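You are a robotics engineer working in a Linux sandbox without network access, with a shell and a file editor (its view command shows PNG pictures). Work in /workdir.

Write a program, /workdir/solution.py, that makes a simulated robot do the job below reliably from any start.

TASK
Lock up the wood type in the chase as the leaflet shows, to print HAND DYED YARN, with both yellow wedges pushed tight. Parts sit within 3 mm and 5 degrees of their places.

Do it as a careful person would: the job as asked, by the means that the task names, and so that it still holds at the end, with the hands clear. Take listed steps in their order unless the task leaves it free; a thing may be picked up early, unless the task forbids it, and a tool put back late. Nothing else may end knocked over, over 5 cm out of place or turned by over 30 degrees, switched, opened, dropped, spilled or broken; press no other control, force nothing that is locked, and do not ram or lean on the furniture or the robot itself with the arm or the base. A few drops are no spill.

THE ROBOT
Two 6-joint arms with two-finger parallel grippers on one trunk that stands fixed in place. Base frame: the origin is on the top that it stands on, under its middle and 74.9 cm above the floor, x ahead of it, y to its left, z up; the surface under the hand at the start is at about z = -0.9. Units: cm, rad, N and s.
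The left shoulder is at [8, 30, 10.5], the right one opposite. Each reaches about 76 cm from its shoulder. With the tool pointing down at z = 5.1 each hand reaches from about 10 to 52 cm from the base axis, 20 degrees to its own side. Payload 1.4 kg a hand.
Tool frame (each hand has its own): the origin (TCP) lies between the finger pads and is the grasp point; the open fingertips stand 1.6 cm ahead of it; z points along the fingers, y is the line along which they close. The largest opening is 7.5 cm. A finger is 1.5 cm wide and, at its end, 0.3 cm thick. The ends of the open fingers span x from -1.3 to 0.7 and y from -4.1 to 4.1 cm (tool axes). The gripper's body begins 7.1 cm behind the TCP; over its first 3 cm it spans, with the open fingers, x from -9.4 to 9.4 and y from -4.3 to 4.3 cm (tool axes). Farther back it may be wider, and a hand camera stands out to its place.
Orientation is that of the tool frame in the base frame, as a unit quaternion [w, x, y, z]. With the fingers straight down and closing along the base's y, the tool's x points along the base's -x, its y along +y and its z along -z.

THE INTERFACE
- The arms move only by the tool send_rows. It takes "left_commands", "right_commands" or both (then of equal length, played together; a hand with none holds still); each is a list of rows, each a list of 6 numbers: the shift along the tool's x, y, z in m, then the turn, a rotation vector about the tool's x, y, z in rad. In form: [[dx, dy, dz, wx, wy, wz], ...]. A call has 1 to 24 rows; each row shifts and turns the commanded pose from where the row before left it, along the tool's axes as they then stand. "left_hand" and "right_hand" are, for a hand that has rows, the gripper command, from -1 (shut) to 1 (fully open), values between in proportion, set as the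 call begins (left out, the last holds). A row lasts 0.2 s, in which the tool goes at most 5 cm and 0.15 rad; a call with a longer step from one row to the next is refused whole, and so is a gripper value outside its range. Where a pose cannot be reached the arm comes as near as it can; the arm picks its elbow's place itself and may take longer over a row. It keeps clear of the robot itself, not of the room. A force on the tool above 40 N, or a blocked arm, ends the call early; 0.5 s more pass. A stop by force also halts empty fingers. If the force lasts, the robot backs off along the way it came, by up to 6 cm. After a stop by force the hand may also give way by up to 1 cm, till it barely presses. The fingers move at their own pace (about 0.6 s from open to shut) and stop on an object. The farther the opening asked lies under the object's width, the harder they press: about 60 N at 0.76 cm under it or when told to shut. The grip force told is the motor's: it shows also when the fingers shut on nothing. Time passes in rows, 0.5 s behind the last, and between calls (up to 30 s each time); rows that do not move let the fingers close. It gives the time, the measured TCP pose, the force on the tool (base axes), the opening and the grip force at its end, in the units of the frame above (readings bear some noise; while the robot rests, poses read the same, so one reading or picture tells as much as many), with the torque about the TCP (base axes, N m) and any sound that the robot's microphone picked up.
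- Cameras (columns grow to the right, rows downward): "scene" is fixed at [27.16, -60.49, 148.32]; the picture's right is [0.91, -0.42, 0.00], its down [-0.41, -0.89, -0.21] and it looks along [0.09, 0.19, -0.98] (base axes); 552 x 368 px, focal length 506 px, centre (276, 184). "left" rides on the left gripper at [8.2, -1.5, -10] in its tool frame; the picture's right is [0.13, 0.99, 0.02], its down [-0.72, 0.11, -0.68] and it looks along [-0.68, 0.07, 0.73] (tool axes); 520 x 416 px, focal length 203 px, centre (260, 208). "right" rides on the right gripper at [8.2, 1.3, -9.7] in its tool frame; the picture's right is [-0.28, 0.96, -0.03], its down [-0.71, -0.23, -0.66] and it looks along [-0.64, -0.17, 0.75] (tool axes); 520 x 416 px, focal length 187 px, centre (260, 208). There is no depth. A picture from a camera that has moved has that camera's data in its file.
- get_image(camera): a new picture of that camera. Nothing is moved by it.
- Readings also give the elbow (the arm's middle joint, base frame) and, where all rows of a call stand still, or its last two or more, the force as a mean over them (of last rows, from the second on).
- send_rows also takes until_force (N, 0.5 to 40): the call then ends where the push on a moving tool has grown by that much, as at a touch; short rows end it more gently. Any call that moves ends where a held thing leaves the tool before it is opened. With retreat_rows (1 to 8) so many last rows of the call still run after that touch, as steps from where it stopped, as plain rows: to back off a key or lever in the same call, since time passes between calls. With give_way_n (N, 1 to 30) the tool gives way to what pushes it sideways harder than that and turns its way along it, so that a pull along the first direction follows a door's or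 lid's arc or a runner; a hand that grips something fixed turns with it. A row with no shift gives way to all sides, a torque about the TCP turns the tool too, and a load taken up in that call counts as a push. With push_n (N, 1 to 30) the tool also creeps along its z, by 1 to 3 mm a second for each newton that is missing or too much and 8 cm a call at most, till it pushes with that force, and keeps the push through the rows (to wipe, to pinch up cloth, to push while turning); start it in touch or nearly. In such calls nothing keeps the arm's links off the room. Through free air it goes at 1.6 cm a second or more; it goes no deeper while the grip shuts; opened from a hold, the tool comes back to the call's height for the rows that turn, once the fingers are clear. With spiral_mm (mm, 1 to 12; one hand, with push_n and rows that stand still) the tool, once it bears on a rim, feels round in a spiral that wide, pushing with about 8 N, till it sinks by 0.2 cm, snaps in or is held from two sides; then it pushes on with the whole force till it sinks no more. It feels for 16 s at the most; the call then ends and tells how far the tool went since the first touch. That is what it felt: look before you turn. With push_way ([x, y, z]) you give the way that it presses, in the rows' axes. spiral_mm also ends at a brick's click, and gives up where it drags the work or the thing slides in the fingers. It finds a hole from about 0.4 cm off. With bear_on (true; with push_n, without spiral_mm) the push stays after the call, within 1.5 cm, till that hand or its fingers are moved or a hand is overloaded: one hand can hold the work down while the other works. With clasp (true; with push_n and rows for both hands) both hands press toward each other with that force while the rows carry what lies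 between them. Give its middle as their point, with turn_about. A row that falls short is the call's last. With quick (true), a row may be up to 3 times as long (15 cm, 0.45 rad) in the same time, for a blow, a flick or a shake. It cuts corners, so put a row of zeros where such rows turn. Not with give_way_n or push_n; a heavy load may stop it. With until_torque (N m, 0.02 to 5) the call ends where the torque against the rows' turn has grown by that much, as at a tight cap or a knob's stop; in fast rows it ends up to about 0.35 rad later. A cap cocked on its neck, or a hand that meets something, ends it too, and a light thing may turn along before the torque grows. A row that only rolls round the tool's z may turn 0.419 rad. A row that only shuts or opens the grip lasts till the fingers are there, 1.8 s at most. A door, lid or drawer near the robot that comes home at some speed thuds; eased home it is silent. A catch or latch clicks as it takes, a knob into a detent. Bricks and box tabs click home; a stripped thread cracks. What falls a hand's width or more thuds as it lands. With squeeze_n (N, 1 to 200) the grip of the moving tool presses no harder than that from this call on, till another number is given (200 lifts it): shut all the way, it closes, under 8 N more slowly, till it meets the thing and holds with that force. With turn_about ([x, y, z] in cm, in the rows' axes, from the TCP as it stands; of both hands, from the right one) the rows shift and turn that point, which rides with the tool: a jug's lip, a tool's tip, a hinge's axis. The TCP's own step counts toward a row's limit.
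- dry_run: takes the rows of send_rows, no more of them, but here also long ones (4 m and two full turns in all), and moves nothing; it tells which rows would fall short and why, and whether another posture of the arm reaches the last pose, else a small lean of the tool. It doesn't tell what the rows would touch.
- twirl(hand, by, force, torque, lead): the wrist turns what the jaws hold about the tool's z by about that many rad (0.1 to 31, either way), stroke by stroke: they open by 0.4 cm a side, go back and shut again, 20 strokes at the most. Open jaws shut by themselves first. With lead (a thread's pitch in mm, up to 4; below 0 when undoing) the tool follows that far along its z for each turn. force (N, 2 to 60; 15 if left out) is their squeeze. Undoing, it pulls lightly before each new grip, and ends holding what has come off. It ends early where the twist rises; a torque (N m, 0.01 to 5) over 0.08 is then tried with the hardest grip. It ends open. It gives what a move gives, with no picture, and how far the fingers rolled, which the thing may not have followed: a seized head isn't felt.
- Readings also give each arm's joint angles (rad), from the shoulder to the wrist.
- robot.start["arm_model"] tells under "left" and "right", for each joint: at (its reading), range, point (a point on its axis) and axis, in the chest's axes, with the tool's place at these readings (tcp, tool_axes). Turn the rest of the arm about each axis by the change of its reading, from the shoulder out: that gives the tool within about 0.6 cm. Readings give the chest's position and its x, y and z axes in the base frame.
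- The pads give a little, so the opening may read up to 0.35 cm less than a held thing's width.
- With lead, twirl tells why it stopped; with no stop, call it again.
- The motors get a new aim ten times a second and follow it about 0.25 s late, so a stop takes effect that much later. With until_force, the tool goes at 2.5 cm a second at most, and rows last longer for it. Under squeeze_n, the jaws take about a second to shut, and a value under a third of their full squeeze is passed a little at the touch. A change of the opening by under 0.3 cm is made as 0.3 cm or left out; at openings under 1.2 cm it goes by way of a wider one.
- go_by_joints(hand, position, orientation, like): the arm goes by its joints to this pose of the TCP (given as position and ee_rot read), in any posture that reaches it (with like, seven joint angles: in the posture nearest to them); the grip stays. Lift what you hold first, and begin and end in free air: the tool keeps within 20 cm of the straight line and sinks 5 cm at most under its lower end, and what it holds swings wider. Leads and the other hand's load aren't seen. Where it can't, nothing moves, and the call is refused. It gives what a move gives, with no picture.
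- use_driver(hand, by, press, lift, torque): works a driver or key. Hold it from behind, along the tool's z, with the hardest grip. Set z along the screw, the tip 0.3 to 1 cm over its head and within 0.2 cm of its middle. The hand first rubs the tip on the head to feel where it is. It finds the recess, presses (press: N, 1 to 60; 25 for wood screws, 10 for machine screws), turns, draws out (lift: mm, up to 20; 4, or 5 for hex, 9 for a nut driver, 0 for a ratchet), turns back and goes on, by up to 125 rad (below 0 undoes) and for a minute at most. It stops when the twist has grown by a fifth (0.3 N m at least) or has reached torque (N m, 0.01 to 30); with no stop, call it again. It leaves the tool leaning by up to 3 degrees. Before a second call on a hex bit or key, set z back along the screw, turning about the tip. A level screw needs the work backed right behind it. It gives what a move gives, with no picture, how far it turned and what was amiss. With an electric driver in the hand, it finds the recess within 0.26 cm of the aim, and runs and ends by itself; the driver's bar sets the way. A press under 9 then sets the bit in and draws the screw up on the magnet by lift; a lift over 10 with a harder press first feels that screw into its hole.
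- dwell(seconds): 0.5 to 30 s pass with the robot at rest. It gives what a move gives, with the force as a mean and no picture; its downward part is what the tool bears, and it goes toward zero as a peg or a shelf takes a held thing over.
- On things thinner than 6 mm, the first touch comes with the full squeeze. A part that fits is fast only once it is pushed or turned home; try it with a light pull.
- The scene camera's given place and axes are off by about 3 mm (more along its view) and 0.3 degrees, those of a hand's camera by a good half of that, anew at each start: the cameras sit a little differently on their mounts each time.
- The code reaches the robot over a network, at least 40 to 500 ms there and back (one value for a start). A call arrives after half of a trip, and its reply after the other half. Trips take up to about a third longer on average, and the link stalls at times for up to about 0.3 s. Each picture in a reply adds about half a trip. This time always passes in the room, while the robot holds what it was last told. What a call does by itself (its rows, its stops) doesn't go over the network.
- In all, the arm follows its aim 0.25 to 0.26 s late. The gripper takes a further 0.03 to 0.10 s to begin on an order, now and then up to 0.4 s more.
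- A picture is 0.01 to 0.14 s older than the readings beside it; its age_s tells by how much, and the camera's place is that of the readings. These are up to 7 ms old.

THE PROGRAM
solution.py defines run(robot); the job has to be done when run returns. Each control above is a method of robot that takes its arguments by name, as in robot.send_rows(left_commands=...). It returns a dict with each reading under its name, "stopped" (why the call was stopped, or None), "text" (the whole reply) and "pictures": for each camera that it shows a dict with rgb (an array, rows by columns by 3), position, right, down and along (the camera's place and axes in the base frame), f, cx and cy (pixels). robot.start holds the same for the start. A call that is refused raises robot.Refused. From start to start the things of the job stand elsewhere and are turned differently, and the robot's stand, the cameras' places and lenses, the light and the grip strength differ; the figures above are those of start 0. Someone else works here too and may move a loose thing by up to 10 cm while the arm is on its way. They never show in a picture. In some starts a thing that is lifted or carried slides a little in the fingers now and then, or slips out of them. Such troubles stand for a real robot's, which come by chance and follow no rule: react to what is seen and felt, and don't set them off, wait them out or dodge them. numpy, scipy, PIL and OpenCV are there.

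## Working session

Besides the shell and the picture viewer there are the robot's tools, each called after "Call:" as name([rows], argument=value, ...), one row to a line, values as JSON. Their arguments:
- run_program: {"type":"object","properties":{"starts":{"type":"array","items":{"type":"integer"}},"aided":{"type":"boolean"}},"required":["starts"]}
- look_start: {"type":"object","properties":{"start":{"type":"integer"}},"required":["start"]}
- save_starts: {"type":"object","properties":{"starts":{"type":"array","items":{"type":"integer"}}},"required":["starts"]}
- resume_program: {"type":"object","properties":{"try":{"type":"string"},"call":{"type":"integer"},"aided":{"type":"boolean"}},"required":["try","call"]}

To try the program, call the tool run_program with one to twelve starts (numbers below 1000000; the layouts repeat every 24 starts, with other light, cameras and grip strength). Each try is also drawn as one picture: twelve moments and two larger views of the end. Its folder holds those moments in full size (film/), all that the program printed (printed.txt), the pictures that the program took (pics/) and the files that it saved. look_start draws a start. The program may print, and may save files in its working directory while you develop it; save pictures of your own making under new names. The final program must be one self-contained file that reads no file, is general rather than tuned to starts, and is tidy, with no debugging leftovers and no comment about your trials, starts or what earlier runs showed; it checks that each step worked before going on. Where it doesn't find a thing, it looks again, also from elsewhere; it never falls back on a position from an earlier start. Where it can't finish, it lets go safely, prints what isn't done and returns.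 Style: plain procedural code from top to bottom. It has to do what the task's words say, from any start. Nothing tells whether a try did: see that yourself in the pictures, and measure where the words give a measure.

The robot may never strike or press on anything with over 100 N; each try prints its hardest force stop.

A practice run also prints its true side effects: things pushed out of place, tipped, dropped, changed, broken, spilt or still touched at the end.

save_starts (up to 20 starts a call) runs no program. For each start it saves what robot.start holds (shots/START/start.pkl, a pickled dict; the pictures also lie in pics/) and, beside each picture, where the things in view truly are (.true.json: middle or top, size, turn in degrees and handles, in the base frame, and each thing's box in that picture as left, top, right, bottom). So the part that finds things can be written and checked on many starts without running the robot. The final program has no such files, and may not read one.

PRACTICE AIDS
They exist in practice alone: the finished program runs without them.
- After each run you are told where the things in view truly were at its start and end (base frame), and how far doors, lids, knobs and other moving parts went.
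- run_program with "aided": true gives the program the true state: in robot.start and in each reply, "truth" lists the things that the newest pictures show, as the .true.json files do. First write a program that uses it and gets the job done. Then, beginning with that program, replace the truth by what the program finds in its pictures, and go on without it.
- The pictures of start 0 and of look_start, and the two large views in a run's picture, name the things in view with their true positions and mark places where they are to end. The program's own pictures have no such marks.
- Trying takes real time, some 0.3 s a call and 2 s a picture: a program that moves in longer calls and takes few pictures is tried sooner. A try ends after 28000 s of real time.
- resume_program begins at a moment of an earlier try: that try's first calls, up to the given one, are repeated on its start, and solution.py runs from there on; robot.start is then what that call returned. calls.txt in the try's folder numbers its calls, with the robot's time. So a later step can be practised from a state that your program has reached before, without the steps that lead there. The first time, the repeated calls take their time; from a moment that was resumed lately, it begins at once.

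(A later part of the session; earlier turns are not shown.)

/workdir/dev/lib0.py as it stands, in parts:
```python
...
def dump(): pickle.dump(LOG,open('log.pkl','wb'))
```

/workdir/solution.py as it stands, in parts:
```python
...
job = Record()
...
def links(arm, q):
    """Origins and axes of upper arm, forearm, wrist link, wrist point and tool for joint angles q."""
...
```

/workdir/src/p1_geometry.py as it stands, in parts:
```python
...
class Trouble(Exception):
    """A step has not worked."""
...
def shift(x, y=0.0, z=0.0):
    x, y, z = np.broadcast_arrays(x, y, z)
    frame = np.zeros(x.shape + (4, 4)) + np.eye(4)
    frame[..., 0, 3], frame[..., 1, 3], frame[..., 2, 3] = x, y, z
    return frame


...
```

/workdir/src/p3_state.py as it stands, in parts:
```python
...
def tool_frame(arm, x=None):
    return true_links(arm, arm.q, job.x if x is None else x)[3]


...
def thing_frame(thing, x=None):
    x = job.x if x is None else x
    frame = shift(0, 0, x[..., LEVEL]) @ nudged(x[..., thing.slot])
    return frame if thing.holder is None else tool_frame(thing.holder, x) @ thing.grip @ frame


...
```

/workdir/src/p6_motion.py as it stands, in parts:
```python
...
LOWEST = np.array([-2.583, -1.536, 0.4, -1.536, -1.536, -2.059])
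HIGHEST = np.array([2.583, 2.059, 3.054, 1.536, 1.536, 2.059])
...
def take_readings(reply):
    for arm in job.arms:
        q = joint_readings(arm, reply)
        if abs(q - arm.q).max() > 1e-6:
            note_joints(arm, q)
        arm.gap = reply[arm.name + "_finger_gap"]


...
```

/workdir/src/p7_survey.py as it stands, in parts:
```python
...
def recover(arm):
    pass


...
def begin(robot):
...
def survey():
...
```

```bash
cd /workdir && cat src/p5*.py src/p6*.py
```

```text
# ---------------------------------------------------------------- following known things

def sharpness(view, frame):
    """Pixels per cm on a level face at the frame's origin, in the direction in which they are fewest."""
    eye = (inverse(frame) @ camera_frame(view))[:3, 3] - [0, 0, 2]
    return view.f * eye[2] / (eye @ eye)


def edges_in_view(view, thing, frame):
    """A thing's edge points in its own frame, and which of them exist and are not hidden by other things."""
    edges, eye = thing.shape.edges, (inverse(frame) @ camera_frame(view))[:2, 3]
    heights = np.where(((eye - edges[:, :2]) * edges[:, 2:4]).sum(1) > 0, edges[:, 4], edges[:, 5])
    points = np.c_[edges[:, :2], np.nan_to_num(heights)]
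    return points, ~np.isnan(heights) & unhidden(view, apply(frame, points), thing)


def measure_edges(view, thing, frame, reach):
    """Seeks each edge of a thing across its direction: the points, where they show, the normals and the weights."""
    points, shown = edges_in_view(view, thing, frame)
    points, edges = points[shown], thing.shape.edges[shown]
    if len(points) < 5:
        return None
    to_camera, normals = inverse(camera_frame(view)) @ frame, np.c_[edges[:, 2:4], np.zeros(len(edges))]
    uv = pixels(view, to_camera, points)
    along = pixels(view, to_camera, points + np.cross([0, 0, 1], normals) * (0.25 - 0.17 * edges[:, 6:7])) - uv
    across = unit(along)[:, ::-1] * [1, -1]
    grain = ((pixels(view, to_camera, points + 0.01 * normals) - uv) * across).sum(1) * 100
    across, grain = across * np.sign(grain)[:, None], abs(grain)
    steps = spread(13, 0.5)
    cuts = np.mean([sample(view.image, (uv + k * along)[:, None] + across[:, None] * steps[:, None])
                    for k in (-1, -0.5, 0, 0.5, 1)], 0)
    change = np.gradient(np.exp(0.5 * cuts[..., :3]), axis=1)
    slope = np.where(edges[:, 6:7] > 0, change @ BRIGHTNESS, np.sqrt(abs((change @ CONTRAST * change).sum(-1))))
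    near = steps / np.clip(reach * grain, 1.5, 12)[:, None]
    peak = (slope >= np.roll(slope, 1, 1)) & (slope > np.roll(slope, -1, 1)) & (abs(near) <= 1) & (slope > 0.003)
    rows, best = np.arange(len(uv)), (peak * slope * np.exp(-near ** 2)).argmax(1)
    before, at, after = (slope[rows, (best + k) % len(steps)] for k in (-1, 0, 1))
    offset = steps[best] + 0.25 * (before - after) / np.minimum(before - 2 * at + after, -1e-9)
    good = peak[rows, best] & (grain > 2) & ((cuts[..., 3] > 0.99) | (abs(near) > 1.3)).all(1)
    if good.sum() < 8:
        return None
    weights = min(1, (12 if thing.kind == "chase" else 7) / good.sum()) / (0.3 + (grain * edges[:, 7]) ** 2)
    return points[good], (uv + across * offset[:, None])[good], across[good], weights[good]


def trial_states():
    """The states that are in doubt, and the estimate followed by a small change of each of them."""
    open_ = np.flatnonzero(np.diag(job.cov) > 0)
    return open_, np.vstack([job.x, job.x + 1e-5 * np.eye(len(job.x))[open_]])


def least_score(kind):
    return 0.45 if kind in GLYPHS or kind == "chase" else 0.33


def follow(view, thing, open_, trials):
    """The frame in which a known thing shows in a view, or None."""
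    frame = shape_frame(thing)
    grain = sharpness(view, frame)
    if grain < (1.5 if thing.kind == "chase" else 3.2):
        return None
    points, shown = edges_in_view(view, thing, frame)
    to_camera = inverse(camera_frame(view, trials)) @ shape_frame(thing, trials)
    if (shown * sample(view.image, pixels(view, to_camera[0], points))[:, 3]).mean() < 0.1:
        return None
    eye = inverse(to_camera[0])[:3, 3]
    rays = apply(inverse(to_camera[0]), to_camera[:, :3, 3]) - eye
    drift = (eye - rays * eye[2] / rays[:, 2:])[1:, :2] / 1e-5
    doubt = np.sqrt(np.trace(drift.T @ job.cov[np.ix_(open_, open_)] @ drift))
    turn_doubt = np.sqrt(job.cov[thing.slot[2], thing.slot[2]]) + 0.015 * doubt
    distance, angle = min(0.3 + 2 * doubt, 4), min(0.03 + 2 * turn_doubt, 0.6)
    flat = flatten(view, frame, thing.shape.top, abs(thing.shape.outline).max(0) + distance + 5)
    for extra in (0, 1):
        spot, score, share = best_match(flat, thing.shape, spots_around(thing.shape, 0, distance + extra, angle + 0.2 * extra), shown)
        if score > least_score(thing.kind) + 0.1 * extra or share < 0.6:
            break
    else:
        thing.misses += grain > 5 and share > 0.75
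        return None
    if score < least_score(thing.kind) + 0.2 * extra * (share < 0.6) or share < min(0.6, (0.15 if thing.kind == "chase" else 0.35) + 0.4 * doubt):
        return None
    if length(spot[:2]) > 0.3 + 3 * doubt or abs(spot[2]) > 0.07 + 3 * turn_doubt:
        if share < 0.7:
            return None
        loosen(thing, length(spot[:2]), abs(spot[2]))
    thing.score, thing.misses, thing.seen = score, 0, job.looks
    return frame @ at_spot(spot)


def correct(view, matches):
    """The filter's update from things with the frames in which they show."""
    open_, trials = trial_states()
    prior, cov = job.x[open_], job.cov[np.ix_(open_, open_)]
    from_room = inverse(camera_frame(view, trials))
    varied = [from_room @ shape_frame(thing, trials) for thing, _ in matches]
    gain = cov
    for round_, reach in enumerate((0.3, 0.25, 0.2)):
        sets, slopes = [], []
        for (thing, frame), to_camera in zip(matches, varied):
            wide = 1 + (thing.kind == "chase") * (2 - round_) * 25 * np.sqrt(cov[SIZE, SIZE])
            found = measure_edges(view, thing, shape_frame(thing) if round_ else frame, reach * wide)
            if found:
                across = (pixels(view, to_camera, found[0]) * found[2]).sum(-1)
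                slopes.append((across[1:] - across[0]).T / 1e-5)
                sets.append((thing, *found))
        if not sets:
            break
        slopes, weights = np.vstack(slopes), np.concatenate([found[4] for found in sets])
        for step in range(4):
            from_room = inverse(camera_frame(view))
            misfit = np.concatenate([((pixels(view, from_room @ shape_frame(thing), points) - uv) * across).sum(1)
                                     for thing, points, uv, across, _ in sets])
            usual = 1e3 if round_ == step == 0 else max(1, 2 * np.median(abs(misfit)))
            weighed = slopes.T * weights / (1 + (misfit / usual) ** 2)
            gain = np.linalg.solve(np.eye(len(cov)) + cov @ (weighed @ slopes), cov)
            job.x[open_] = prior + gain @ (weighed @ (slopes @ (job.x[open_] - prior) - misfit))
        view.misfit = np.median(abs(misfit))
    job.cov[np.ix_(open_, open_)] = (gain + gain.T) / 2


def take_in(view):
    """Finds the known things in a view and learns from them."""
    job.looks += 1
    for thing in job.things:
        loosen(thing, 0.012, 0.012 / length(thing.shape.outline).max())
    for letters in (True, False):
        open_, trials = trial_states()
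        matches = [(thing, follow(view, thing, open_, trials)) for thing in job.things if (thing.kind in GLYPHS) == letters]
        correct(view, [(thing, frame) for thing, frame in matches if frame is not None])
    view.frame = camera_frame(view)


def look(arm):
    view = new_view(job.robot.get_image(camera=arm.name)["pictures"][arm.name], arm)
    take_in(view)
    return view


def note_joints(arm, q):
    """Takes new joint readings; the errors that belong to one posture fade with the way gone."""
    keep = np.exp(-(length(q - arm.q) / 0.8) ** 0.7)
    job.x[arm.wobble] *= keep
    job.cov[arm.wobble] *= keep
    job.cov[:, arm.wobble] *= keep
    job.cov[arm.wobble, arm.wobble] += (1 - keep ** 2) * WOBBLE ** 2
    arm.q = q


FINGER_LINES = np.array([[[0.62, 0.24, 1.46], [0.6, 0.68, -0.9]], [[0.62, 0, 1.46], [0.6, 0, -0.9]],
                         [[-0.55, 0, 1.49], [-2.5, 0, -1]], [[0.62, 0, 1.46], [-0.55, 0, 1.49]],
                         [[0.62, 0, 1.46], [0.62, 0.24, 1.46]]])


def sight_fingers(arm, views):
    """Learns how a hand's camera sits on its bracket from where the fingertips show."""
    offsets = lattice(*[spread(0.5, 0.06)] * 3)
    scores = -0.25 * length(offsets) ** 2
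    for view in views:
        lines = np.vstack([(FINGER_LINES + [0, view.gap / 2, 0]) * [1, side, 1] for side in (1, -1)])
        points = lines[:, :1] + (lines[:, 1:] - lines[:, :1]) * np.linspace(0.15, 0.85, 6)[:, None]
        uv = pixels(view, inverse(arm.mount), (points + offsets[:, None, None]).reshape(-1, 3)).reshape(-1, 10, 6, 2)
        doubled = -(unit(uv[0, :, -1] - uv[0, :, 0]) @ [1, 1j]) ** 2
        field = sample(edge_field(view.image), uv).mean(2)
        agree = field[..., 2] * doubled.real + field[..., 3] * doubled.imag
        scores += agree @ np.tile([1, 0.3, 1, 0.6, 0.6], 2) / 7 / len(views)
    open_, trials = trial_states()
    tip = np.array([[0, 0, 1.0]])
    shows = (apply(arm.mount @ inverse(arm.mount @ nudged(trials[:, arm.bracket])), tip) - tip)[:, 0]
    slopes, cov = (shows[1:] - shows[0]).T / 1e-5, job.cov[np.ix_(open_, open_)]
    gain = cov @ slopes.T @ np.linalg.inv(slopes @ cov @ slopes.T + np.diag([0.06, 0.04, 0.08]) ** 2)
    job.x[open_] += gain @ (offsets[scores.argmax()] - shows[0])
    job.cov[np.ix_(open_, open_)] -= gain @ slopes @ cov


# ---------------------------------------------------------------- room to move

LOWEST = np.array([-2.583, -1.536, 0.4, -1.536, -1.536, -2.059])
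HIGHEST = np.array([2.583, 2.059, 3.054, 1.536, 1.536, 2.059])


def ball_chain(start, end, count):
    return np.linspace(start, end, count)


def finger_balls():
    """One finger, with its pad on y = 0, as balls (x, y, z, radius)."""
    rows = []
    for z in (1.45, 1.0, 0.5, -0.1, -0.8, -1.7, -2.8, -4.0, -5.3):
        radius = np.interp(z, [-5.3, -0.9, 1.6], [1.0, 0.35, 0.14])
        back = np.interp(z, [-5.3, -4.3, -2.3, 1.6], [-9.0, -6.0, -3.6, -0.45])
        rows.append(ball_chain([back + radius, radius, z, radius], [0.7 - radius, radius, z, radius], 3 if z > 0.9 else 5))
    return np.vstack(rows)


FINGER_BALLS = finger_balls()
LINK_BALLS = [ball_chain([0, 0, 6, 4], [0, 0, 26.4, 5], 5),
              ball_chain([2, 0, 6, 4.5], [24.5, 0, 6, 4.5], 6),
              np.array([[0, 0, 0, 4], [4, 0, 0, 3.8], [7.3, 0, 0, 3.8], [5, 0, 4.5, 3.5]]),
              np.vstack([lattice([-7.4, -4.4, -1.4], [-2.8, 0, 2.8], [-9], [2.4]),
                         [[-4.4, 0, -13, 3.6], [2, 0, -12.5, 2], [5.2, 0, -12, 2]]])]


def slack(q):
    """How far the joints are from their ends; negative beyond them and beyond reach."""
    return np.nan_to_num(np.minimum(q - LOWEST, HIGHEST - q).min(-1), nan=-1.0)


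def load_balls(thing):
    """A part as balls in its own frame."""
    corners, radius = thing.shape.outline, 0.5
    rim = np.vstack([np.linspace(a, b, int(length(b - a) / 1.5) + 2)[1:] for a, b in zip(corners, np.roll(corners, 1, 0))])
    return np.c_[rim - unit(rim) * 0.3, np.full((len(rim), 2), radius)] * job.x[SIZE]


def arm_balls(arm, q, gap, load=None):
    """The middles (posture, ball, xyz) and radii of the balls that cover an arm."""
    frames = true_links(arm, q, job.x)
    groups = list(zip(frames, LINK_BALLS)) + [(frames[3] @ arm.mount, np.array([[0, 0, -1, 2.1]]))]
    groups += [(frames[3] @ shift(0, side * gap / 2), FINGER_BALLS * [1, side, 1, 1]) for side in (1, -1)]
    if load:
        groups.append((frames[3] @ inverse(tool_frame(arm)) @ thing_frame(load), load_balls(load)))
    return (np.concatenate([apply(frame, balls[:, :3]) for frame, balls in groups], -2),
            np.concatenate([balls[:, 3] for _, balls in groups]))


def room_around(points, radii, skip=()):
    """How far balls are from the table, the fixtures and the things, up to 3 cm."""
    radii = np.broadcast_to(radii, points.shape[:-1])
    bottom = points[..., 2] - radii
    room = np.minimum(bottom - job.x[LEVEL], 3)
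    for planes in job.fixtures:
        near = bottom < 3 - planes[4, 3]
        room[near] = np.minimum(room[near], distance_to(planes, points[near]) - radii[near])
    low = bottom < job.x[LEVEL] + 7.5
    points, radii, least = points[low], radii[low], room[low]
    for thing in job.things:
        if thing.holder is None and not any(thing is other for other in skip):
            reach = length(thing.shape.outline).max() * job.x[SIZE] + 3 + radii
            near = length(points[:, :2] - job.x[thing.slot[:2]]) < reach
            for planes in solids_of(thing) if near.any() else []:
                least[near] = np.minimum(least[near], distance_to(planes, points[near]) - radii[near])
    room[low] = least
    return room


def clearance(arm, q, gap, skip=(), load=None):
    """For each of several postures, how far the arm is from touching anything, the robot included."""
    points, radii = arm_balls(arm, q, gap, load)
    other = job.arms[arm is job.arms[0]]
    still = np.vstack([np.c_[arm_balls(other, other.q, other.gap)], ball_chain([0, 0, 2, 3.6], [0, 0, 62, 3.6], 19)]
                      + [ball_chain([6, y, 3, 4.5], [6, y, 11, 5], 4) for y in (30, -30)])
    still = still[still[:, 3] > 0.6]
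    still = still[(cdist(still[:, :3], points[:, :30].reshape(-1, 3)) < 25).any(1)]
    robot = (cdist(points.reshape(-1, 3), still[:, :3]) - still[:, 3]).min(1).reshape(len(q), -1) - radii
    own = (length(points[:, 11:, None] - points[:, None, :5]) - radii[:5]).min(2) - radii[11:]
    return np.min([room_around(points, radii, skip).min(1), robot.min(1), own.min(1)], 0)


# ---------------------------------------------------------------- moving

FRICTION_LAG = np.radians([0.3, 0.82, 0.57, 0.6, 0.5, 0.48])


def step_sizes(tools):
    """Between successive tool frames: the shifts and the turns along the tool's axes."""
    steps = inverse(tools[:-1]) @ tools[1:]
    return steps[:, :3, 3], Rotation.from_matrix(steps[:, :3, :3]).as_rotvec()


def take_readings(reply):
    for arm in job.arms:
        q = joint_readings(arm, reply)
        if abs(q - arm.q).max() > 1e-6:
            note_joints(arm, q)
        arm.gap = reply[arm.name + "_finger_gap"]


def send(arm, aims, gap=None, **options):
    """Sends joint aims as rows."""
    aims = np.vstack([arm.aim, np.clip(aims, LOWEST - [0, 0, 0.1, 0, 0, 0] + 0.005, HIGHEST - 0.005)])
    shifts, turns = step_sizes(links(arm, aims)[3])
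    pieces = 1 + np.maximum(length(shifts) / 4.6, length(turns) / 0.14).astype(int)
    aims = np.vstack([arm.aim] + [np.linspace(a, b, n + 1)[1:] for a, b, n in zip(aims, aims[1:], pieces)])
    shifts, turns = step_sizes(links(arm, aims)[3])
    rows = np.c_[shifts / 100, turns]
    if gap is not None:
        options[arm.name + "_hand"] = float(np.clip(gap / 3.75 - 1, -1, 1))
    for part in np.array_split(np.arange(len(rows)), (len(rows) + 23) // 24):
        reply = job.robot.send_rows(**{arm.name + "_commands": rows[part].tolist()}, **options)
        take_readings(reply)
        arm.aim = aims[part[-1] + 1]
        if reply["stopped"] or "out of reach" in reply["text"]:
            arm.aim, arm.adrift = arm.q, True
            raise Trouble(reply["stopped"] or "the arm fell short")


def drive(arm, path, pace=3.5, gap=None, touching=False):
    """Goes along a path of joint readings at pace cm a row. Each joint is led by its friction's lag."""
    path = np.vstack([arm.q, path])
    shifts, turns = step_sizes(links(arm, path)[3])
    way = np.r_[0, np.cumsum(np.maximum(length(shifts), length(turns) * 28) + 1e-9)]
    count = int(way[-1] / pace) + (4 if way[-1] > 1 else 2)
    speeds = np.minimum(np.minimum(np.arange(count) + 1, count - np.arange(count)), 4)
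    q = np.transpose([np.interp(np.cumsum(speeds) / speeds.sum() * way[-1], way, joint) for joint in path.T])
    aims, heading, last = [], np.zeros(6), arm.q
    for row in q:
        moves = abs(row - last) > 0.001
        heading, last = np.where(moves, np.sign(row - last), heading), np.where(moves, row, last)
        aims.append(row + arm.bias + FRICTION_LAG * heading)
    send(arm, aims + aims[-1:] * 3 + [q[-1] + arm.bias], gap)
    if not touching:
        arm.bias = np.clip(arm.bias + 0.5 * (q[-1] - arm.q) * abs(heading), -0.009, 0.009)


def set_gap(arm, gap, **options):
    if abs(gap - arm.gap) > 0.25:
        send(arm, [arm.aim] * 3, gap, **options)


def leg(arm, a, b):
    """Postures from a to b; where it can, the tool changes height evenly and only turns about the upright."""
    t = np.linspace(0, 1, int(length(b - a) / 0.04) + 3)[:, None]
    plain = a + t * (b - a)
    start, end = links(arm, np.array([a, b]) * [0, 1, 1, 1, 1, 1])[3]
    rest = Rotation.from_matrix((spin(2, a[5] - b[5]) @ end @ inverse(start))[:3, :3]).as_rotvec()
    tools = spin(2, (b[5] - a[5]) * t[:, 0])
    tools[:, :3, :3] = tools[:, :3, :3] @ Rotation.from_rotvec(t * rest).as_matrix() @ start[:3, :3]
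    tools[:, :3, 3] = start[:3, 3] + t * (end - start)[:3, 3]
    level = solve_joints(arm, tools) + plain * [1, 0, 0, 0, 0, 0]
    smooth = abs(np.diff(np.vstack([a, level, b]), axis=0)).max() < 0.15
    return level if smooth and slack(level).min() >= min(0.02, slack(a), slack(b)) - 0.01 else plain


def route(arm, goal, gap):
    """A clear path to the goal, straight or by way of other postures; None if there is none."""
    need = min(1.2, clearance(arm, np.array([arm.q, goal]), gap, load=arm.held).min() - 0.25)

    def clear(path):
        return clearance(arm, path[::4], gap, load=arm.held).min() > need < clearance(arm, path, gap, load=arm.held).min()

    direct = leg(arm, arm.q, goal)
    if clear(direct):
        return direct
    tools = links(arm, job.chance.choice(direct, 500))[3]
    tools[:, :3, 3] += job.chance.uniform([-18, -18, 0], [18, 18, 14], (500, 3)) * job.chance.random((500, 1))
    stops = np.vstack([solve_joints(arm, tools), job.chance.choice(job.postures, 500)])
    cost = length(stops - arm.q) + length(stops - goal) + (np.arange(1000) >= 500) * bool(arm.held)
    stops = stops[np.argsort(cost + job.chance.random(1000) * 0.3)]
    stops = stops[slack(stops) > 0.03]
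    stops = stops[clearance(arm, stops, gap, load=arm.held) > 2.5]
    out, back = [], []
    for stop in stops[(np.linspace(0, 1, 60, endpoint=False) ** 2 * len(stops)).astype(int)] if len(stops) else []:
        first, last = leg(arm, arm.q, stop), leg(arm, stop, goal)
        leaves, arrives = clear(first), clear(last)
        if leaves and arrives:
            return np.vstack([first, last])
        out, back = out + [first] * int(leaves), back + [last] * int(arrives)
    for _ in range(80 if out and back else 0):
        first, last = out[job.chance.integers(len(out))], back[job.chance.integers(len(back))]
        middle = leg(arm, first[-1], last[0])
        if clear(middle):
            return np.vstack([first, middle, last])
    return None


def travel(arm, goal, gap=None):
    """Takes an arm through free air to a posture, after putting the other arm out of the way."""
    other = job.arms[arm is job.arms[0]]
    if other.at_work:
        park(other)
    path = route(arm, goal, max(arm.gap, gap or 0))
    if path is None:
        raise Trouble("there is no clear way for the arm")
    arm.at_work = True
    arm.bias *= np.exp(-length(goal - arm.q))
    drive(arm, path, 2.5 if arm.held else 3.5, gap)


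def park(arm):
    """Raises an arm, turned away from the other one as far as there is room."""
    postures = lattice(arm.side * np.array([0.7, 0.4, 0.1, -0.3]), [-0.4, -0.1], [1.2], [1.3], [0], [0])
    for goal in postures[clearance(arm, postures, arm.gap) > 2.5]:
        path = route(arm, goal, arm.gap)
        if path is not None:
            drive(arm, path)
            break
    arm.at_work = False


def reachable(arm, tools):
    """Joint readings for tool frames; a tool that is out of reach is leant outward about its tip."""
    q = joints_for(arm, tools)
    tip = shift(*np.moveaxis(apply(tools, np.array([[0, 0, 1.0]]))[..., 0, :], -1, 0))
    tip = tip @ spin(2, np.arctan2(tip[..., 1, 3] - arm.base[1, 3], tip[..., 0, 3] - arm.base[0, 3]))
    for lean in np.arange(0.02, 0.4, 0.03):
        short = slack(q) < 0.02
        if not short.any():
            break
        q = np.where(short[..., None], joints_for(arm, tip @ spin(1, -lean) @ inverse(tip) @ tools), q)
    return q


def glide(arm, tools, pace=0.7, within=None):
    """Moves the tool straight through the given frames: either, in free air, until it is within so many cm of
    the last one, or once, to touch something. Returns what is left of the way."""
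    stops = reachable(arm, np.reshape(tools, (-1, 4, 4)))
    if slack(stops).min() < 0:
        raise Trouble("a pose is out of reach")
    drive(arm, np.vstack([leg(arm, a, b) for a, b in zip([arm.q, *stops], stops)]), pace, touching=within is None)
    for tries_left in range(5, -1, -1):
        aim, now = links(arm, np.array([stops[-1], arm.q]))[3]
        left = (aim - now)[:3, 3]
        if within is None or not tries_left or length(left * [1, 1, 0.6]) < within or length(left) > 1.5:
            return left
        drive(arm, stops[-1:], pace)
```

```bash
cd /workdir && cat src/p7*.py; cat dev/h.py
```

```text
# ---------------------------------------------------------------- finding the leaflet and the chase

def leaflet_pairs(margin):
    """Pairs of points on and beside the leaflet, of which the first is the whiter."""
    panels = [(u, v) for u in (0.135, 0.375, 0.615, 0.855) for v in (0.43, 0.725)] + [(0.255, 0.16), (0.735, 0.16)] * 2
    pairs = [[(u + side, v), (u, v)] for u, v in panels for side in (0.105, -0.105)]
    du, dv = margin / LEAFLET_WIDTH, margin / LEAFLET_HEIGHT
    pairs += [[(t, dv), (t, -dv)] for t in np.linspace(0.05, 0.95, 10)]
    for t in np.linspace(0.05, 0.95, 5):
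        pairs += [[(du, t), (-du, t)], [(1 - du, t), (1 + du, t)], [(0.5 + t / 2, 1 - dv), (0.5 + t / 2, 1 + dv)]]
    u, v = np.reshape(pairs, (-1, 2)).T
    return apply(spin(0, -LEAFLET_LEAN), np.c_[(u - 0.5) * LEAFLET_WIDTH, 0 * u, v * LEAFLET_HEIGHT])


def chase_pairs(margin):
    """Pairs of points beside and on the chase, of which the first is the brighter."""
    pairs = []
    for edge in edge_points(rectangle(*OUTSIDE), 2.5, 0, 0, 0, 0):
        pairs += [[edge[:2] + margin * edge[2:4], edge[:2] - depth * edge[2:4]] for depth in (margin, 5)]
    pairs += [[(x, 10.2), (x + 7 * np.sign(x), 10.2)] for x in (-2.6, -2.2, -1.3, -0.5, 0.5, 1.3, 2.2, 2.6)]
    return np.c_[np.reshape(pairs, (-1, 2)), np.full(2 * len(pairs), 1.3)]


def pair_scores(views, channel, points, poses):
    """How clearly the pairs differ in one colour, for each pose (x, y, yaw, size)."""
    frames = shift(0, 0, job.x[LEVEL]) @ at_spot(poses) @ scaled(poses[:, 3])
    scores = 0
    for view in views:
        values = sample(view.soft, pixels(view, inverse(view.frame) @ frames, points))
        bright, dark = values[:, ::2], values[:, 1::2]
        seen = np.minimum(bright[..., 3], dark[..., 3]) > 0.99
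        scores = scores + (seen * np.tanh((bright[..., channel] - dark[..., channel]) / 0.35)).mean(1)
    return scores


def refine_pose(views, channel, pairs, starts, margin):
    """Climbs from each start to the pose at which the pairs differ most, and returns the best."""
    found = []
    for pose in starts:
        for step in (1, 1, 0.6, 0.6, 0.3, 0.3, 0.15, 0.1):
            poses = pose + lattice(*[[-1, 0, 1]] * 4) * [1, 1, 0.05, 0.04] * step
            poses[:, 3] = np.clip(poses[:, 3], 0.88, 1.14)
            scores = pair_scores(views, channel, pairs(max(margin, step)), poses)
            pose = poses[scores.argmax()]
        found.append((scores.max(), pose))
    return max(found, key=lambda entry: entry[0])[1]


def seek_pose(views, channel, pairs):
    best = []
    for yaw in np.radians(np.arange(0, 360, 7.5)):
        poses = lattice(np.arange(5, 90, 2), np.arange(-75, 75, 2), [yaw], [1])
        scores = pair_scores(views, channel, pairs(1.3), poses)
        best.append((scores.max(), poses[scores.argmax()]))
    best.sort(key=lambda entry: -entry[0])
    return refine_pose(views, channel, pairs, [pose for _, pose in best[:10]], 0.5)


def set_fixtures():
    """The solids that stay where they are: the leaflet with its prop, and the robot's feet."""
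    width, height = (LEAFLET_WIDTH + 1.5) * job.leaflet[3], (LEAFLET_HEIGHT + 1) * job.leaflet[3]
    depth = height * np.sin(LEAFLET_LEAN) + 1
    board = prism(rectangle(width, depth) + [0, depth / 2], -1, height * np.cos(LEAFLET_LEAN))
    board[0] = [0, -np.cos(LEAFLET_LEAN), np.sin(LEAFLET_LEAN), -0.6]
    feet = [prism(rectangle(7.4, 20.4) + [6, y], -1, 2.1) for y in (30, -30)] + [prism(rectangle(11, 11), -1, 1.5)]
    job.fixtures = np.array([board @ inverse(shift(0, 0, job.x[LEVEL]) @ at_spot(job.leaflet))] + feet)


# ---------------------------------------------------------------- finding the parts

def mosaic(views, top):
    """The edges of several views on one level plane, and the frame of its first pixel."""
    nadirs = np.round(apply(inverse(table_frame()), np.array([view.frame[:3, 3] for view in views]))[:, :2]).astype(int)
    corner, side = nadirs.min(0) - 28, 56 * GRAIN + 1
    total = np.zeros((*(np.ptp(nadirs, axis=0)[::-1] * GRAIN + side), 5), np.float32)
    aside = np.linspace(-28, 28, side) ** 2
    for view, nadir in zip(views, nadirs):
        flat = flatten(view, table_frame() @ shift(*nadir), top, 28)
        height = flat.eye[2] - top
        weight = np.clip((view.f * height / (height ** 2 + aside + aside[:, None]) - 3) / 4, 0, 1)
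        column, row = (nadir - nadirs.min(0)) * GRAIN
        total[row:row + side, column:column + side] += np.dstack([flat.field, flat.free]) * weight[..., None]
    return total[..., :4] / (total[..., 4:] + 0.03), table_frame() @ shift(*corner)


def proposals(field, shape, count):
    """The spots in a mosaic at which the top face of a shape fits best."""
    edges = shape.edges[shape.edges[:, 5] > 0]
    dark, radius = edges[0, 6] > 0, length(shape.outline).max()
    half = int(radius * GRAIN) + 1
    field = cv2.GaussianBlur(field[..., :2] if dark else field[..., 2:], (0, 0), 0.8)
    best, best_yaw = np.zeros((2, field.shape[0] - 2 * half, field.shape[1] - 2 * half), np.float32)
    for yaw in np.linspace(0, shape.period, int(shape.period * radius / 0.65), endpoint=False):
        points, normals = (edges[:, [0, 2]] + 1j * edges[:, [1, 3]]).T * np.exp(1j * yaw)
        normals = normals if dark else normals ** 2
        kernel = np.zeros((2 * half + 1, 2 * half + 1, 2), np.float32)
        np.add.at(kernel, tuple(np.round(np.array([points.imag, points.real]) * GRAIN + half).astype(int)),
                  np.c_[normals.real, normals.imag] / len(edges))
        scores = cv2.matchTemplate(field, kernel, cv2.TM_CCORR)
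        best_yaw[scores > best] = yaw
        best = np.maximum(best, scores)
    rows, columns = np.nonzero((best == cv2.dilate(best, np.ones((15, 15)))) & (best > (0.3 if dark else 0.12)))
    spots = np.c_[(columns + half) / GRAIN, (rows + half) / GRAIN, best_yaw[rows, columns]]
    return spots[np.argsort(-best[rows, columns])[:count]]


def evidence(views, kind, frame):
    """How well the views show such a part near a frame: score, spot and the weight of the views."""
    ghost = Record(shape=SHAPES[kind])
    results = []
    for view in views:
        grain = sharpness(view, frame)
        corners = np.c_[ghost.shape.outline, np.ones(4)]
        if grain > 3.2 and sample(view.image, pixels(view, inverse(view.frame) @ frame, corners))[:, 3].sum() > 1.5:
            flat = flatten(view, frame, ghost.shape.top, abs(ghost.shape.outline).max(0) + 4)
            spot, score, share = best_match(flat, ghost.shape, spots_around(ghost.shape, 0, 0.3, 0.01),
                                            edges_in_view(view, ghost, frame)[1])
            results.append([max(share - 0.5, 0) * 2 * min((grain - 2.5) / 4, 1.3), score, *spot])
    results = np.reshape(results, (-1, 5))
    weight, sums = results[:, 0].sum(), results[:, 0] @ results[:, 1:]
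    return Record(kind=kind, score=sums[0] / (weight + 0.08), weight=weight,
                  spot=spot_of(frame @ at_spot(sums[1:] / (weight + 1e-9))))


def footprint(kind, spot):
    return apply(at_spot(spot), np.c_[SHAPES[kind].outline * job.x[SIZE], np.zeros(4)])[:, :2].astype(np.float32)


def overlap(find, kind, spot):
    first, second = footprint(find.kind, find.spot), footprint(kind, spot)
    return cv2.intersectConvexConvex(first, second)[0] > 0.2 * min(cv2.contourArea(first), cv2.contourArea(second))


def discover(views, kinds, known):
    """The parts of these kinds that the views show beside the known things, best first."""
    field, frame = mosaic(views, np.mean([SHAPES[kind].top for kind in kinds]))
    taken = [(thing.kind, job.x[thing.slot[:3]]) for thing in known]
    finds = []
    for kind in kinds:
        for spot in proposals(field, SHAPES[kind], 25):
            if not any(overlap(Record(kind=kind, spot=spot_of(frame @ at_spot(spot))), *other) for other in taken):
                finds += [evidence(views, kind, frame @ at_spot(spot + [0, 0, turn]))
                          for turn in ((0, np.pi) if kind == "wedge" else (0,))]
    kept = []
    for find in sorted(finds, key=lambda find: -find.score):
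        if find.score > 0.2 and not any(overlap(find, other.kind, other.spot) for other in kept):
            kept.append(find)
    return kept


def discover_letters(view):
    """Adds the letters that a view shows for the first time, or more clearly as another letter."""
    sure = [thing for thing in job.things if thing.kind in GLYPHS and thing.seen == job.looks and thing.score > 0.72]
    matches = []
    for find in discover([view], list(GLYPHS), sure):
        rivals = [thing for thing in job.things if overlap(find, thing.kind, job.x[thing.slot[:3]])]
        if find.score > 0.56 and all(find.score > thing.score + 0.02 for thing in rivals):
            for thing in rivals:
                forget(thing)
            thing = new_thing(find.kind, find.spot, 4)
            thing.score = find.score
            matches.append((thing, shape_frame(thing)))
    view.frame = None
    correct(view, matches)
    view.frame = camera_frame(view)


# ---------------------------------------------------------------- looking about

def random_postures():
    """Postures with the hand a little above the parts, to look from or to go by."""
    q = job.chance.uniform([-2.5, -0.6, 0.55, -1.3, -0.7, -1.95], [2.5, 1.5, 2.7, 0.45, 0.7, 1.95], (40000, 6))
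    q[:, 3] += np.pi - q[:, 1] - q[:, 2]
    height = links(job.arms[0], q)[3][:, 2, 3]
    return q[(slack(q) > 0.05) & (height > 9) & (height < 28)]


def view_quality(arm, postures, points):
    """From 0 to about 1.5: how well the arm's camera would show each point from each posture."""
    cameras = true_links(arm, postures, job.x)[3] @ arm.mount
    free = sample(arm.window, pixels(arm.lens, inverse(cameras), points))[..., 0]
    rays = cameras[:, None, :3, 3] - points
    grain = arm.lens.f * rays[..., 2] / (rays ** 2).sum(-1)
    return free * np.interp(grain, [3.5, 7, 12], [0, 1, 1.5])


def look_from_best(choices):
    """Goes to the best posture that has a clear way and looks. choices holds (arm, postures, their worth)."""
    ranked = []
    for arm, postures, worth in choices:
        worth = worth * (1 if arm.at_work else 0.6) / (1 + 0.08 * length(postures - arm.q))
        best = np.argsort(-worth)[:60]
        points, radii = arm_balls(arm, postures[best], 7.5)
        safe = (clearance(arm, postures[best], 7.5) > 2.5) & ((points[..., 2] - radii).min(1) > job.x[LEVEL] + 6.5)
        ranked += [(worth[i], arm, postures[i]) for i in best[safe] if worth[i] > 0]
    for _, arm, posture in sorted(ranked, key=lambda entry: -entry[0])[:6]:
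        try:
            travel(arm, posture)
            return look(arm)
        except Trouble:
            recover(arm)
    raise Trouble("there is no posture to look from")


def sweep(middle, radius):
    """Yields view after view of the table round a middle, each of what is least seen so far, and how much of the
    ground is still unseen."""
    ground = lattice(spread(radius, radius / 11), spread(radius, radius / 11), [0])
    ground = ground[length(ground) <= radius] + [*middle, job.x[LEVEL] + 2]
    behind = (apply(inverse(at_spot(job.leaflet)), ground)[:, 1] > 0) & (distance_to(job.fixtures[0], ground) < 3)
    ground = ground[~behind & (cdist(ground[:, :2], [arm.base[:2, 3] for arm in job.arms]).min(1) < 78)]
    unseen = 1 / (1 + (length(ground[:, :2] - middle) / (0.7 * radius)) ** 4)
    unseen /= unseen.sum()
    options = []
    for arm in job.arms:
        near = length(links(arm, job.postures)[3][:, :2, 3] - middle) < 42
        postures = job.postures[near][:3000]
        options.append((arm, postures, view_quality(arm, postures, ground).clip(0, 1)))
    while True:
        view = look_from_best([(arm, postures, quality @ unseen) for arm, postures, quality in options])
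        unseen = unseen * (1 - 0.8 * view_quality(view.arm, view.q[None], ground)[0].clip(0, 1))
        yield view, unseen.sum()


def recover(arm):
    pass


def soften(view):
    view.soft = cv2.GaussianBlur(view.image, (0, 0), 1.3)
    return view


def begin(robot):
    job.robot, job.chance, job.looks = robot, np.random.default_rng(0), 0
    job.x, job.cov, job.things = np.zeros(0), np.zeros((0, 0)), []
    new_states([-0.45, 1], [0.5, 0.05])
    job.arms = [new_arm("left", 1, robot.start), new_arm("right", -1, robot.start)]
    job.postures = random_postures()
    for arm in job.arms:
        arm.lens = soften(new_view(robot.start["pictures"][arm.name], arm))
        arm.lens.frame = camera_frame(arm.lens)
        arm.window = cv2.erode(arm.lens.image[..., 3], np.ones((31, 31)), borderValue=0)[..., None]


def survey():
    scenes = [soften(new_view(job.robot.start["pictures"]["scene"], None))]
    job.leaflet = seek_pose(scenes, 2, leaflet_pairs)
    set_fixtures()
    for arm in job.arms:
        park(arm)
    scenes.append(soften(new_view(job.robot.get_image(camera="scene")["pictures"]["scene"], None)))
    job.leaflet = refine_pose(scenes, 2, leaflet_pairs, [job.leaflet], 0.5)
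    set_fixtures()
    chase = job.chase_pose = seek_pose(scenes[1:], 0, chase_pairs)
    job.x[SIZE], job.cov[SIZE, SIZE] = chase[3], 0.02 ** 2
    views = job.views = []
    for view, unseen in sweep(chase[:2], 50):
        views.append(view)
        discover_letters(view)
        note(view.arm.name, round(unseen, 2), "".join(sorted(t.kind for t in job.things)))
        if len(views) >= 22:
            break
import os; os.environ['OMP_NUM_THREADS']='1'; os.environ['OPENBLAS_NUM_THREADS']='1'
import glob,pickle,time,sys,json
sys.path.insert(0,'/workdir/dev')
from u import grid,truth
for _f in sorted(glob.glob('/workdir/src/p*.py')): exec(compile(open(_f).read(),_f,'exec'))
np.set_printoptions(precision=2,suppress=True,linewidth=170)
def kind_of(t): return t['name'][7].upper() if 'letter' in t['name'] else dict(i='chase',f='strip',d='dark taper',r='red taper',w='wedge')[t['name'][0]]
YAW0={'dark taper':180}
def true_things(layout,L=()):
    T={}
    for t in [t for l in L for t in l['r'].get('truth',[])]+[t for s in range(layout%24,60,24) for c in('scene','left','right') for t in json.load(open(f'/workdir/shots/{s}/pics/000_{c}.true.json'))['things']]:
        if not any(k[0]==t['name'] and np.hypot(k[1]-t['centre'][0],k[2]-t['centre'][1])<.5 for k in T): T[(t['name'],*t['centre'][:2])]=t
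    T=list(T.values()); c=[t for t in T if 'chase' in t['name']][0]; s=sum(c['size'][:2])/42.38
    z=np.mean([[t['foot_top_z'][0],t['foot_top_z'][1]-SHAPES[kind_of(t)].top*s,t['centre'][2]-SHAPES[kind_of(t)].top*s/2] for t in T])
    return [(kind_of(t),np.r_[t['centre'][:2],np.radians(t['yaw']+YAW0.get(kind_of(t),0))]) for t in T],s,z
def fake(start):
    job.x=np.zeros(0); job.cov=np.zeros((0,0)); job.things=[]; new_states([-.4,1],[.6,.05])
    job.arms=[new_arm('left',1,start),new_arm('right',-1,start)]; job.scene_bracket=new_errors([.3,.3,.005,.5,.005,.005]); job.fixtures=np.zeros((0,6,4)); job.looks=0
RUNS=[('008_start24',24),('008_start5',5),('008_start17',17),('005_start13',13),('004_start3',3)]
def rgbof(flat): return np.clip((np.exp(flat.image[...,:3])-.12)*255*flat.image[...,3:],0,255).astype(np.uint8)
def overlay(view,k=1.5,rot=True):
    im=cv2.resize(view.rgb,None,fx=k,fy=k,interpolation=cv2.INTER_CUBIC)
    im[cv2.resize(cv2.morphologyEx(view.image[...,3],cv2.MORPH_GRADIENT,np.ones((2,2))),im.shape[1::-1])>.4]=(0,0,255)
    for t in job.things:
        fr=shape_frame(t); p,sh=edges_in_view(view,t,fr)
        for u in pixels(view,inverse(camera_frame(view))@fr,p[sh]):
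            if abs(u).max()<3000: cv2.circle(im,tuple(np.round(((u+.5)*k-.5)*16).astype(int)),10,(0,255,0) if t.seen==job.looks else (0,200,255),-1,cv2.LINE_AA,4)
    return np.ascontiguousarray(im[::-1,::-1]) if rot else im
```

```bash
cd /workdir && cat dev/u.py; cat dev/t2.py; cat dev/t6.py; tail -40 solution.py; ls runs; ls runs/012*; cat mont.py
```

```text
import pickle,cv2,numpy as np,json
np.set_printoptions(precision=2,suppress=True,linewidth=160)
def ortho(p,c,yaw,w,h,res,z,img=None):
    a=np.array([np.cos(yaw),np.sin(yaw),0]); b=np.array([np.sin(yaw),-np.cos(yaw),0])
    W,H=int(w*res),int(h*res)
    o=np.array([c[0],c[1],z])-a*(W-1)/2/res-b*(H-1)/2/res
    K=np.array([[p['f'],0,p['cx']-.5],[0,p['f'],p['cy']-.5],[0,0,1]])@np.array([p['right'],p['down'],p['along']])
    Hm=K@np.column_stack([a/res,b/res,o-p['position']])
    return cv2.warpPerspective(p['rgb'] if img is None else img,Hm,(W,H),flags=cv2.INTER_CUBIC|cv2.WARP_INVERSE_MAP)
def grid(ims,n,out,rgb=True):
    ims=list(ims)
    h=max(i.shape[0] for i in ims); w=max(i.shape[1] for i in ims)
    ims=[np.pad(i if i.ndim==3 else np.dstack([i]*3),((0,h-i.shape[0]),(0,w-i.shape[1]),(0,0))) for i in ims]
    while len(ims)%n: ims.append(ims[0]*0)
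    g=np.vstack([np.hstack(ims[i:i+n]) for i in range(0,len(ims),n)])
    cv2.imwrite(out,g[...,::-1] if rgb else g)
def truth(s):
    th={}
    for c in ['scene','left','right']:
        for t in json.load(open(f'/workdir/shots/{s%24}/pics/000_{c}.true.json'))['things']:
            th[(t['name'],tuple(t['centre']))]=t
    return list(th.values())
exec(open('dev/h.py').read())
rng=np.random.default_rng(0)
for run,lay in RUNS[:4]:
    L=[l for l in pickle.load(open(f'runs/{run}/log.pkl','rb')) if l.get('cam')=='right']; T,s,z=true_things(lay,L)
    fake(pickle.load(open(f'shots/{lay}/start.pkl','rb'))); arm=job.arms[1]; job.x[1]=s+.02; job.cov[1,1]=.025**2
    for k,sp in T: new_thing(k,sp+rng.normal(size=3)*[.5,.5,.04],.7)
    t0=time.time(); o=[]
    for l in L:
        note_joints(arm,joint_readings(arm,l['last'])); view=new_view(l['r']['pictures']['right'],arm); view.misfit=0
        a=tool_frame(arm); take_in(view); b=tool_frame(arm)
        o.append('%d:%.2f/%.2f'%(sum(t.seen==job.looks for t in job.things),view.misfit,length((a-b)[:3,3])))
    print(run,'t %.2f'%((time.time()-t0)/len(L)),*o[:24])
    print(job.x[:2],z,s,np.degrees(job.x[arm.offset]),np.degrees(job.x[arm.sag]),job.x[arm.stand],job.x[arm.bracket])
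    E=np.array([job.x[t.slot[:3]]-sp for t,(k,sp) in zip(job.things,T) if t.seen>0]); print(len(E),E.mean(0)*[1,1,57],E.std(0)*[1,1,57],[(t.kind,t.misses) for t in job.things if t.misses])
exec(open('dev/h.py').read())
from leaf import find_leaflet,make_view
for s in range(int(sys.argv[1]),int(sys.argv[2])):
    st=pickle.load(open(f'shots/{s}/start.pkl','rb')); begin(Record(start=st)); t=time.time()
    v=[soften(new_view(st['pictures']['scene'],None))]
    p=seek_pose(v,2,leaflet_pairs); c=seek_pose(v,0,chase_pairs)
    tr=[t for cam in('scene','left','right') for t in json.load(open(f'shots/{s}/pics/000_{cam}.true.json'))['things'] if 'chase' in t['name']][0]
    o=find_leaflet(make_view(st['pictures']['scene']))[0][1]
    d=np.r_[c[:2]-tr['centre'][:2],wrap(np.degrees(c[2])-tr['yaw'],360),100*(c[3]-sum(tr['size'][:2])/42.38)]
    print(s,'%.2f'%pair_scores(v,2,leaflet_pairs(.5),p[None])[0],'' if length(p[:2]-o[:2])<2 else (p,o),d.round(1).tolist(),end=' | ')
import pickle
np.set_printoptions(precision=2,suppress=True,linewidth=160)
LOG=[]
def readq(arm,r):
    q=np.array(r[arm.name+'_joint angles']); s=arm.side
    return np.array([-s*q[0],q[1],q[3],q[4],s*(q[5]-np.pi/2),s*q[6]])
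def send(arm,qs,tag='',**kw):
    p0,R0=arm.cmd; rows=[]
    for q in qs:
        p,R=links(arm,q)[-1]; rows.append([float(v) for v in (*(R0.T@(p-p0)/100),*rotation_vector(R0.T@R))]); p0,R0=p,R
    r=job.robot.send_rows(**{arm.name+'_commands':rows},**kw); arm.cmd=(p0,R0); arm.qc=qs[-1]; arm.q=readq(arm,r)
    LOG.append(dict(tag=tag,qs=np.array(qs),q=arm.q,t=r['clock'],F=r[arm.name+'_wrist_force'],stop=r['stopped'])); return r
def run(robot):
    try: main(robot)
    except Exception as e: print(repr(e))
    finally: pickle.dump(LOG,open("log.pkl","wb"))
def main(robot):
    job.robot=robot; r=robot.start
    arm=Record(name='right',side=-1,base=np.array([6,-30,10.48]))
    arm.q=arm.qc=readq(arm,r); arm.cmd=links(arm,arm.q)[-1]
    def go(p,R=DOWN,n=6,hold=2,**kw):
        g=solve_joints(arm,np.array(p,float),R); r=send(arm,list(np.linspace(arm.qc,g,n+1)[1:])+[g]*hold,**kw); show(p,r); return r
    def show(p,r): print(np.array(p),'read',r['right_position'],'dq',np.degrees(arm.q-arm.qc).round(1),'F',r['right_wrist_force'],r['stopped'] or '',file=out)
    out=open('out.txt','w')
    go([44,-23,4],right_hand=-1)
    r=go([44,-23,-1.5],n=12,until_force=8); print(r['text'][-600:],file=out)
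    z=r['right_position'][2]
    r=robot.send_rows(right_commands=[[0,0,-.02,0,0,0]]*2+[[0]*6]*3); show([0],r)
    r=robot.send_rows(right_commands=[[0,0,.01,0,0,0]]*2+[[0]*6]*3); show([0],r)
    r=robot.go_by_joints(hand='right',position=[44,-23,5],orientation=[0,0,1,0]); arm.qc=solve_joints(arm,np.array([44,-23,5.]),DOWN); arm.cmd=links(arm,arm.qc)[-1]; arm.q=readq(arm,r); show([1],r)
    for h in (1,.5,0,-.5,-1,0,.9): go([44,-23,z+h],n=3)
    for x in (39,37,36,35,34,33,32,31,39,44): go([x,-23-(x-44)*.6,z+.9],n=4)
    print(robot.get_image(camera='scene')['truth'][0],file=out)
    for y in (5,7,8,9,10,11,12,13,14,5): go([44-y*.6,-23-y,z+.9],n=4)
    go([44,-23,9])
    print(robot.get_image(camera='scene')['truth'][0],file=out)
    for rows in ([[0,0,0.01,0,0,0]],[[.1,0,0,0,0,0]]*4,[[-.1,0,0,0,0,0]]*3): print(robot.dry_run(right_commands=rows),file=out)
    r=robot.send_rows(right_commands=[[-.04,0,0,0,0,0]]*5); print(r['text'][:300],'...',r['text'][-600:],file=out); show([2],r)
    r=robot.send_rows(right_commands=[[.04,0,0,0,0,0]]*5); show([2],r)
    out.close()
002_start1
004_start3
005_start13
007_start27
008_start17
008_start24
008_start36
008_start5
009_start0
009_start24
009_start48
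010_start0
010_start24
011_start0
012_start0
calls.txt
film
film.png
log.pkl
out.txt
pics
printed.txt
solution.py
import sys,cv2,numpy as np
# mont.py out cols scale rot files...
out,cols,s,r=sys.argv[1],int(sys.argv[2]),float(sys.argv[3]),int(sys.argv[4])
ims=[]
for f in sys.argv[5:]:
    im=cv2.imread(f)
    if r and im.shape[1]==520: im=im[::-1,::-1]
    c=np.zeros((416,552 if any('scene' in g for g in sys.argv[5:]) else 520,3),np.uint8); c[:im.shape[0],:im.shape[1]]=im[:416,:c.shape[1]]
    c=cv2.resize(c,None,fx=s,fy=s,interpolation=cv2.INTER_CUBIC if s>1 else cv2.INTER_AREA)
    cv2.putText(c,f.split('/')[-1][:-4],(3,14),0,.5,(0,255,255),1); ims.append(c)
while len(ims)%cols: ims.append(ims[0]*0)
cv2.imwrite(out,np.vstack([np.hstack(ims[i:i+cols]) for i in range(0,len(ims),cols)]))
```

View /workdir/start0/pics/000_scene.png

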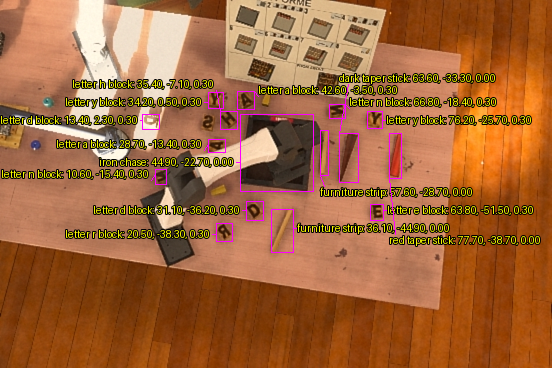

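```bash
cd /workdir && cat > dev/build.py <<'E'
"""build.py [dev|final] [extra dev file]"""
import sys,glob,re
src=''.join(open(f).read() for f in sorted(glob.glob('/workdir/src/p*.py')))
if sys.argv[1]=='final':
    src=''.join(l for l in src.splitlines(True) if not l.lstrip().startswith('note(') and not l.rstrip().endswith('# dev'))
else:
    src+=open('/workdir/dev/tail.py').read()+''.join(open(f).read() for f in sys.argv[2:])
compile(src,'solution.py','exec'); open('/workdir/solution.py','w').write(src); print(len(src.splitlines()),'lines')
E
cat > dev/tail.py <<'E'


# ======== development only
import pickle, time, traceback
np.set_printoptions(precision=2, suppress=True, linewidth=200, legacy="1.25")
LOG, NOTES = [], []
def note(*a):
    NOTES.append(f"{len(LOG)} " + " ".join(f"{v:.2f}" if isinstance(v, float) else str(v) for v in a))
class Logged:
    def __init__(s, robot): s.robot, s.start, s.Refused = robot, robot.start, robot.Refused
    def __getattr__(s, name):
        def call(**kw):
            try: r = getattr(s.robot, name)(**kw)
            except s.Refused as e:
                LOG.append(dict(name=name, kw=kw, refused=str(e))); note("REFUSED", name, e); raise
            c = dict(r); c["pictures"] = {k: {**p, "rgb": cv2.imencode(".png", p["rgb"])[1]} for k, p in r.get("pictures", {}).items()}
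            LOG.append(dict(name=name, kw=kw, r=c, x=job.x.copy(), things=[(t.kind, t.slot, thing_frame(t), bool(t.holder)) for t in job.things]))
            if r.get("stopped") or "out of reach" in r["text"]: note("STOP", r["stopped"], r["text"][:250].replace("\n", " "))
            return r
        return call
plain_run = globals().get("run")
def run(robot):
    t0, c0 = time.time(), time.process_time()
    try: (globals().get("main") or plain_run)(Logged(robot))
    except Exception as e: print("CRASH", repr(e)[:200]); note(traceback.format_exc())
    finally:
        print("calls", len(LOG), "real %.0f cpu %.0f" % (time.time() - t0, time.process_time() - c0))
        pickle.dump((dict(robot.start), LOG), open("log.pkl", "wb")); open("notes.txt", "w").write("\n".join(NOTES) + "\n")
E
cat > dev/m_survey.py <<'E'
def main(robot):
    begin(robot); survey()
E
python - <<'E'
import re
p='/workdir/src/p7_survey.py'; s=open(p).read()
s=s.replace('''def recover(arm):
    pass


''','')
s=s.replace('''        except Trouble:
            recover(arm)
    raise Trouble("there is no posture''','''        except Trouble as trouble:
            note("look failed", trouble)
            recover(arm)
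    raise Trouble("there is no posture''')
s=s.replace("    job.x[SIZE], job.cov[SIZE, SIZE] = chase[3], 0.02 ** 2","    note('leaflet', job.leaflet, 'chase', chase)\n    job.x[SIZE], job.cov[SIZE, SIZE] = chase[3] - 0.02, 0.02 ** 2")
open(p,'w').write(s)
p='/workdir/src/p6_motion.py'; s=open(p).read()
s=s.replace('''def reachable(arm, tools):''','''def recover(arm):
    """After a stop, lifts the hand a little and makes its commanded pose known again."""
    for lift in (3, 1.5, 5, 0.5) if arm.adrift else ():
        goal = reachable(arm, shift(0, 0, lift) @ tool_frame(arm))
        goal = np.clip(arm.q if np.isnan(goal).any() else goal, LOWEST + 0.05, HIGHEST - 0.05)
        tool = links(arm, goal)[3]
        try:
            reply = job.robot.go_by_joints(hand=arm.name, position=tool[:3, 3].tolist(),
                                           orientation=np.roll(Rotation.from_matrix(tool[:3, :3]).as_quat(), 1).tolist())
        except job.robot.Refused:
            continue
        take_readings(reply)
        arm.adrift = bool(reply["stopped"])
        arm.aim = arm.q if arm.adrift else goal
        if not arm.adrift:
            return


def reachable(arm, tools):''')
open(p,'w').write(s)
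p='/workdir/src/p5_track.py'; s=open(p).read()
s=s.replace("view.misfit = np.median(abs(misfit))","view.misfit = np.median(abs(misfit))  # dev")
open(p,'w').write(s)
E
python dev/build.py dev dev/m_survey.py; df -h /workdir | tail -1
```

```text
1179 lines
/dev/vda        252G  1.9G   80G   3% /
```

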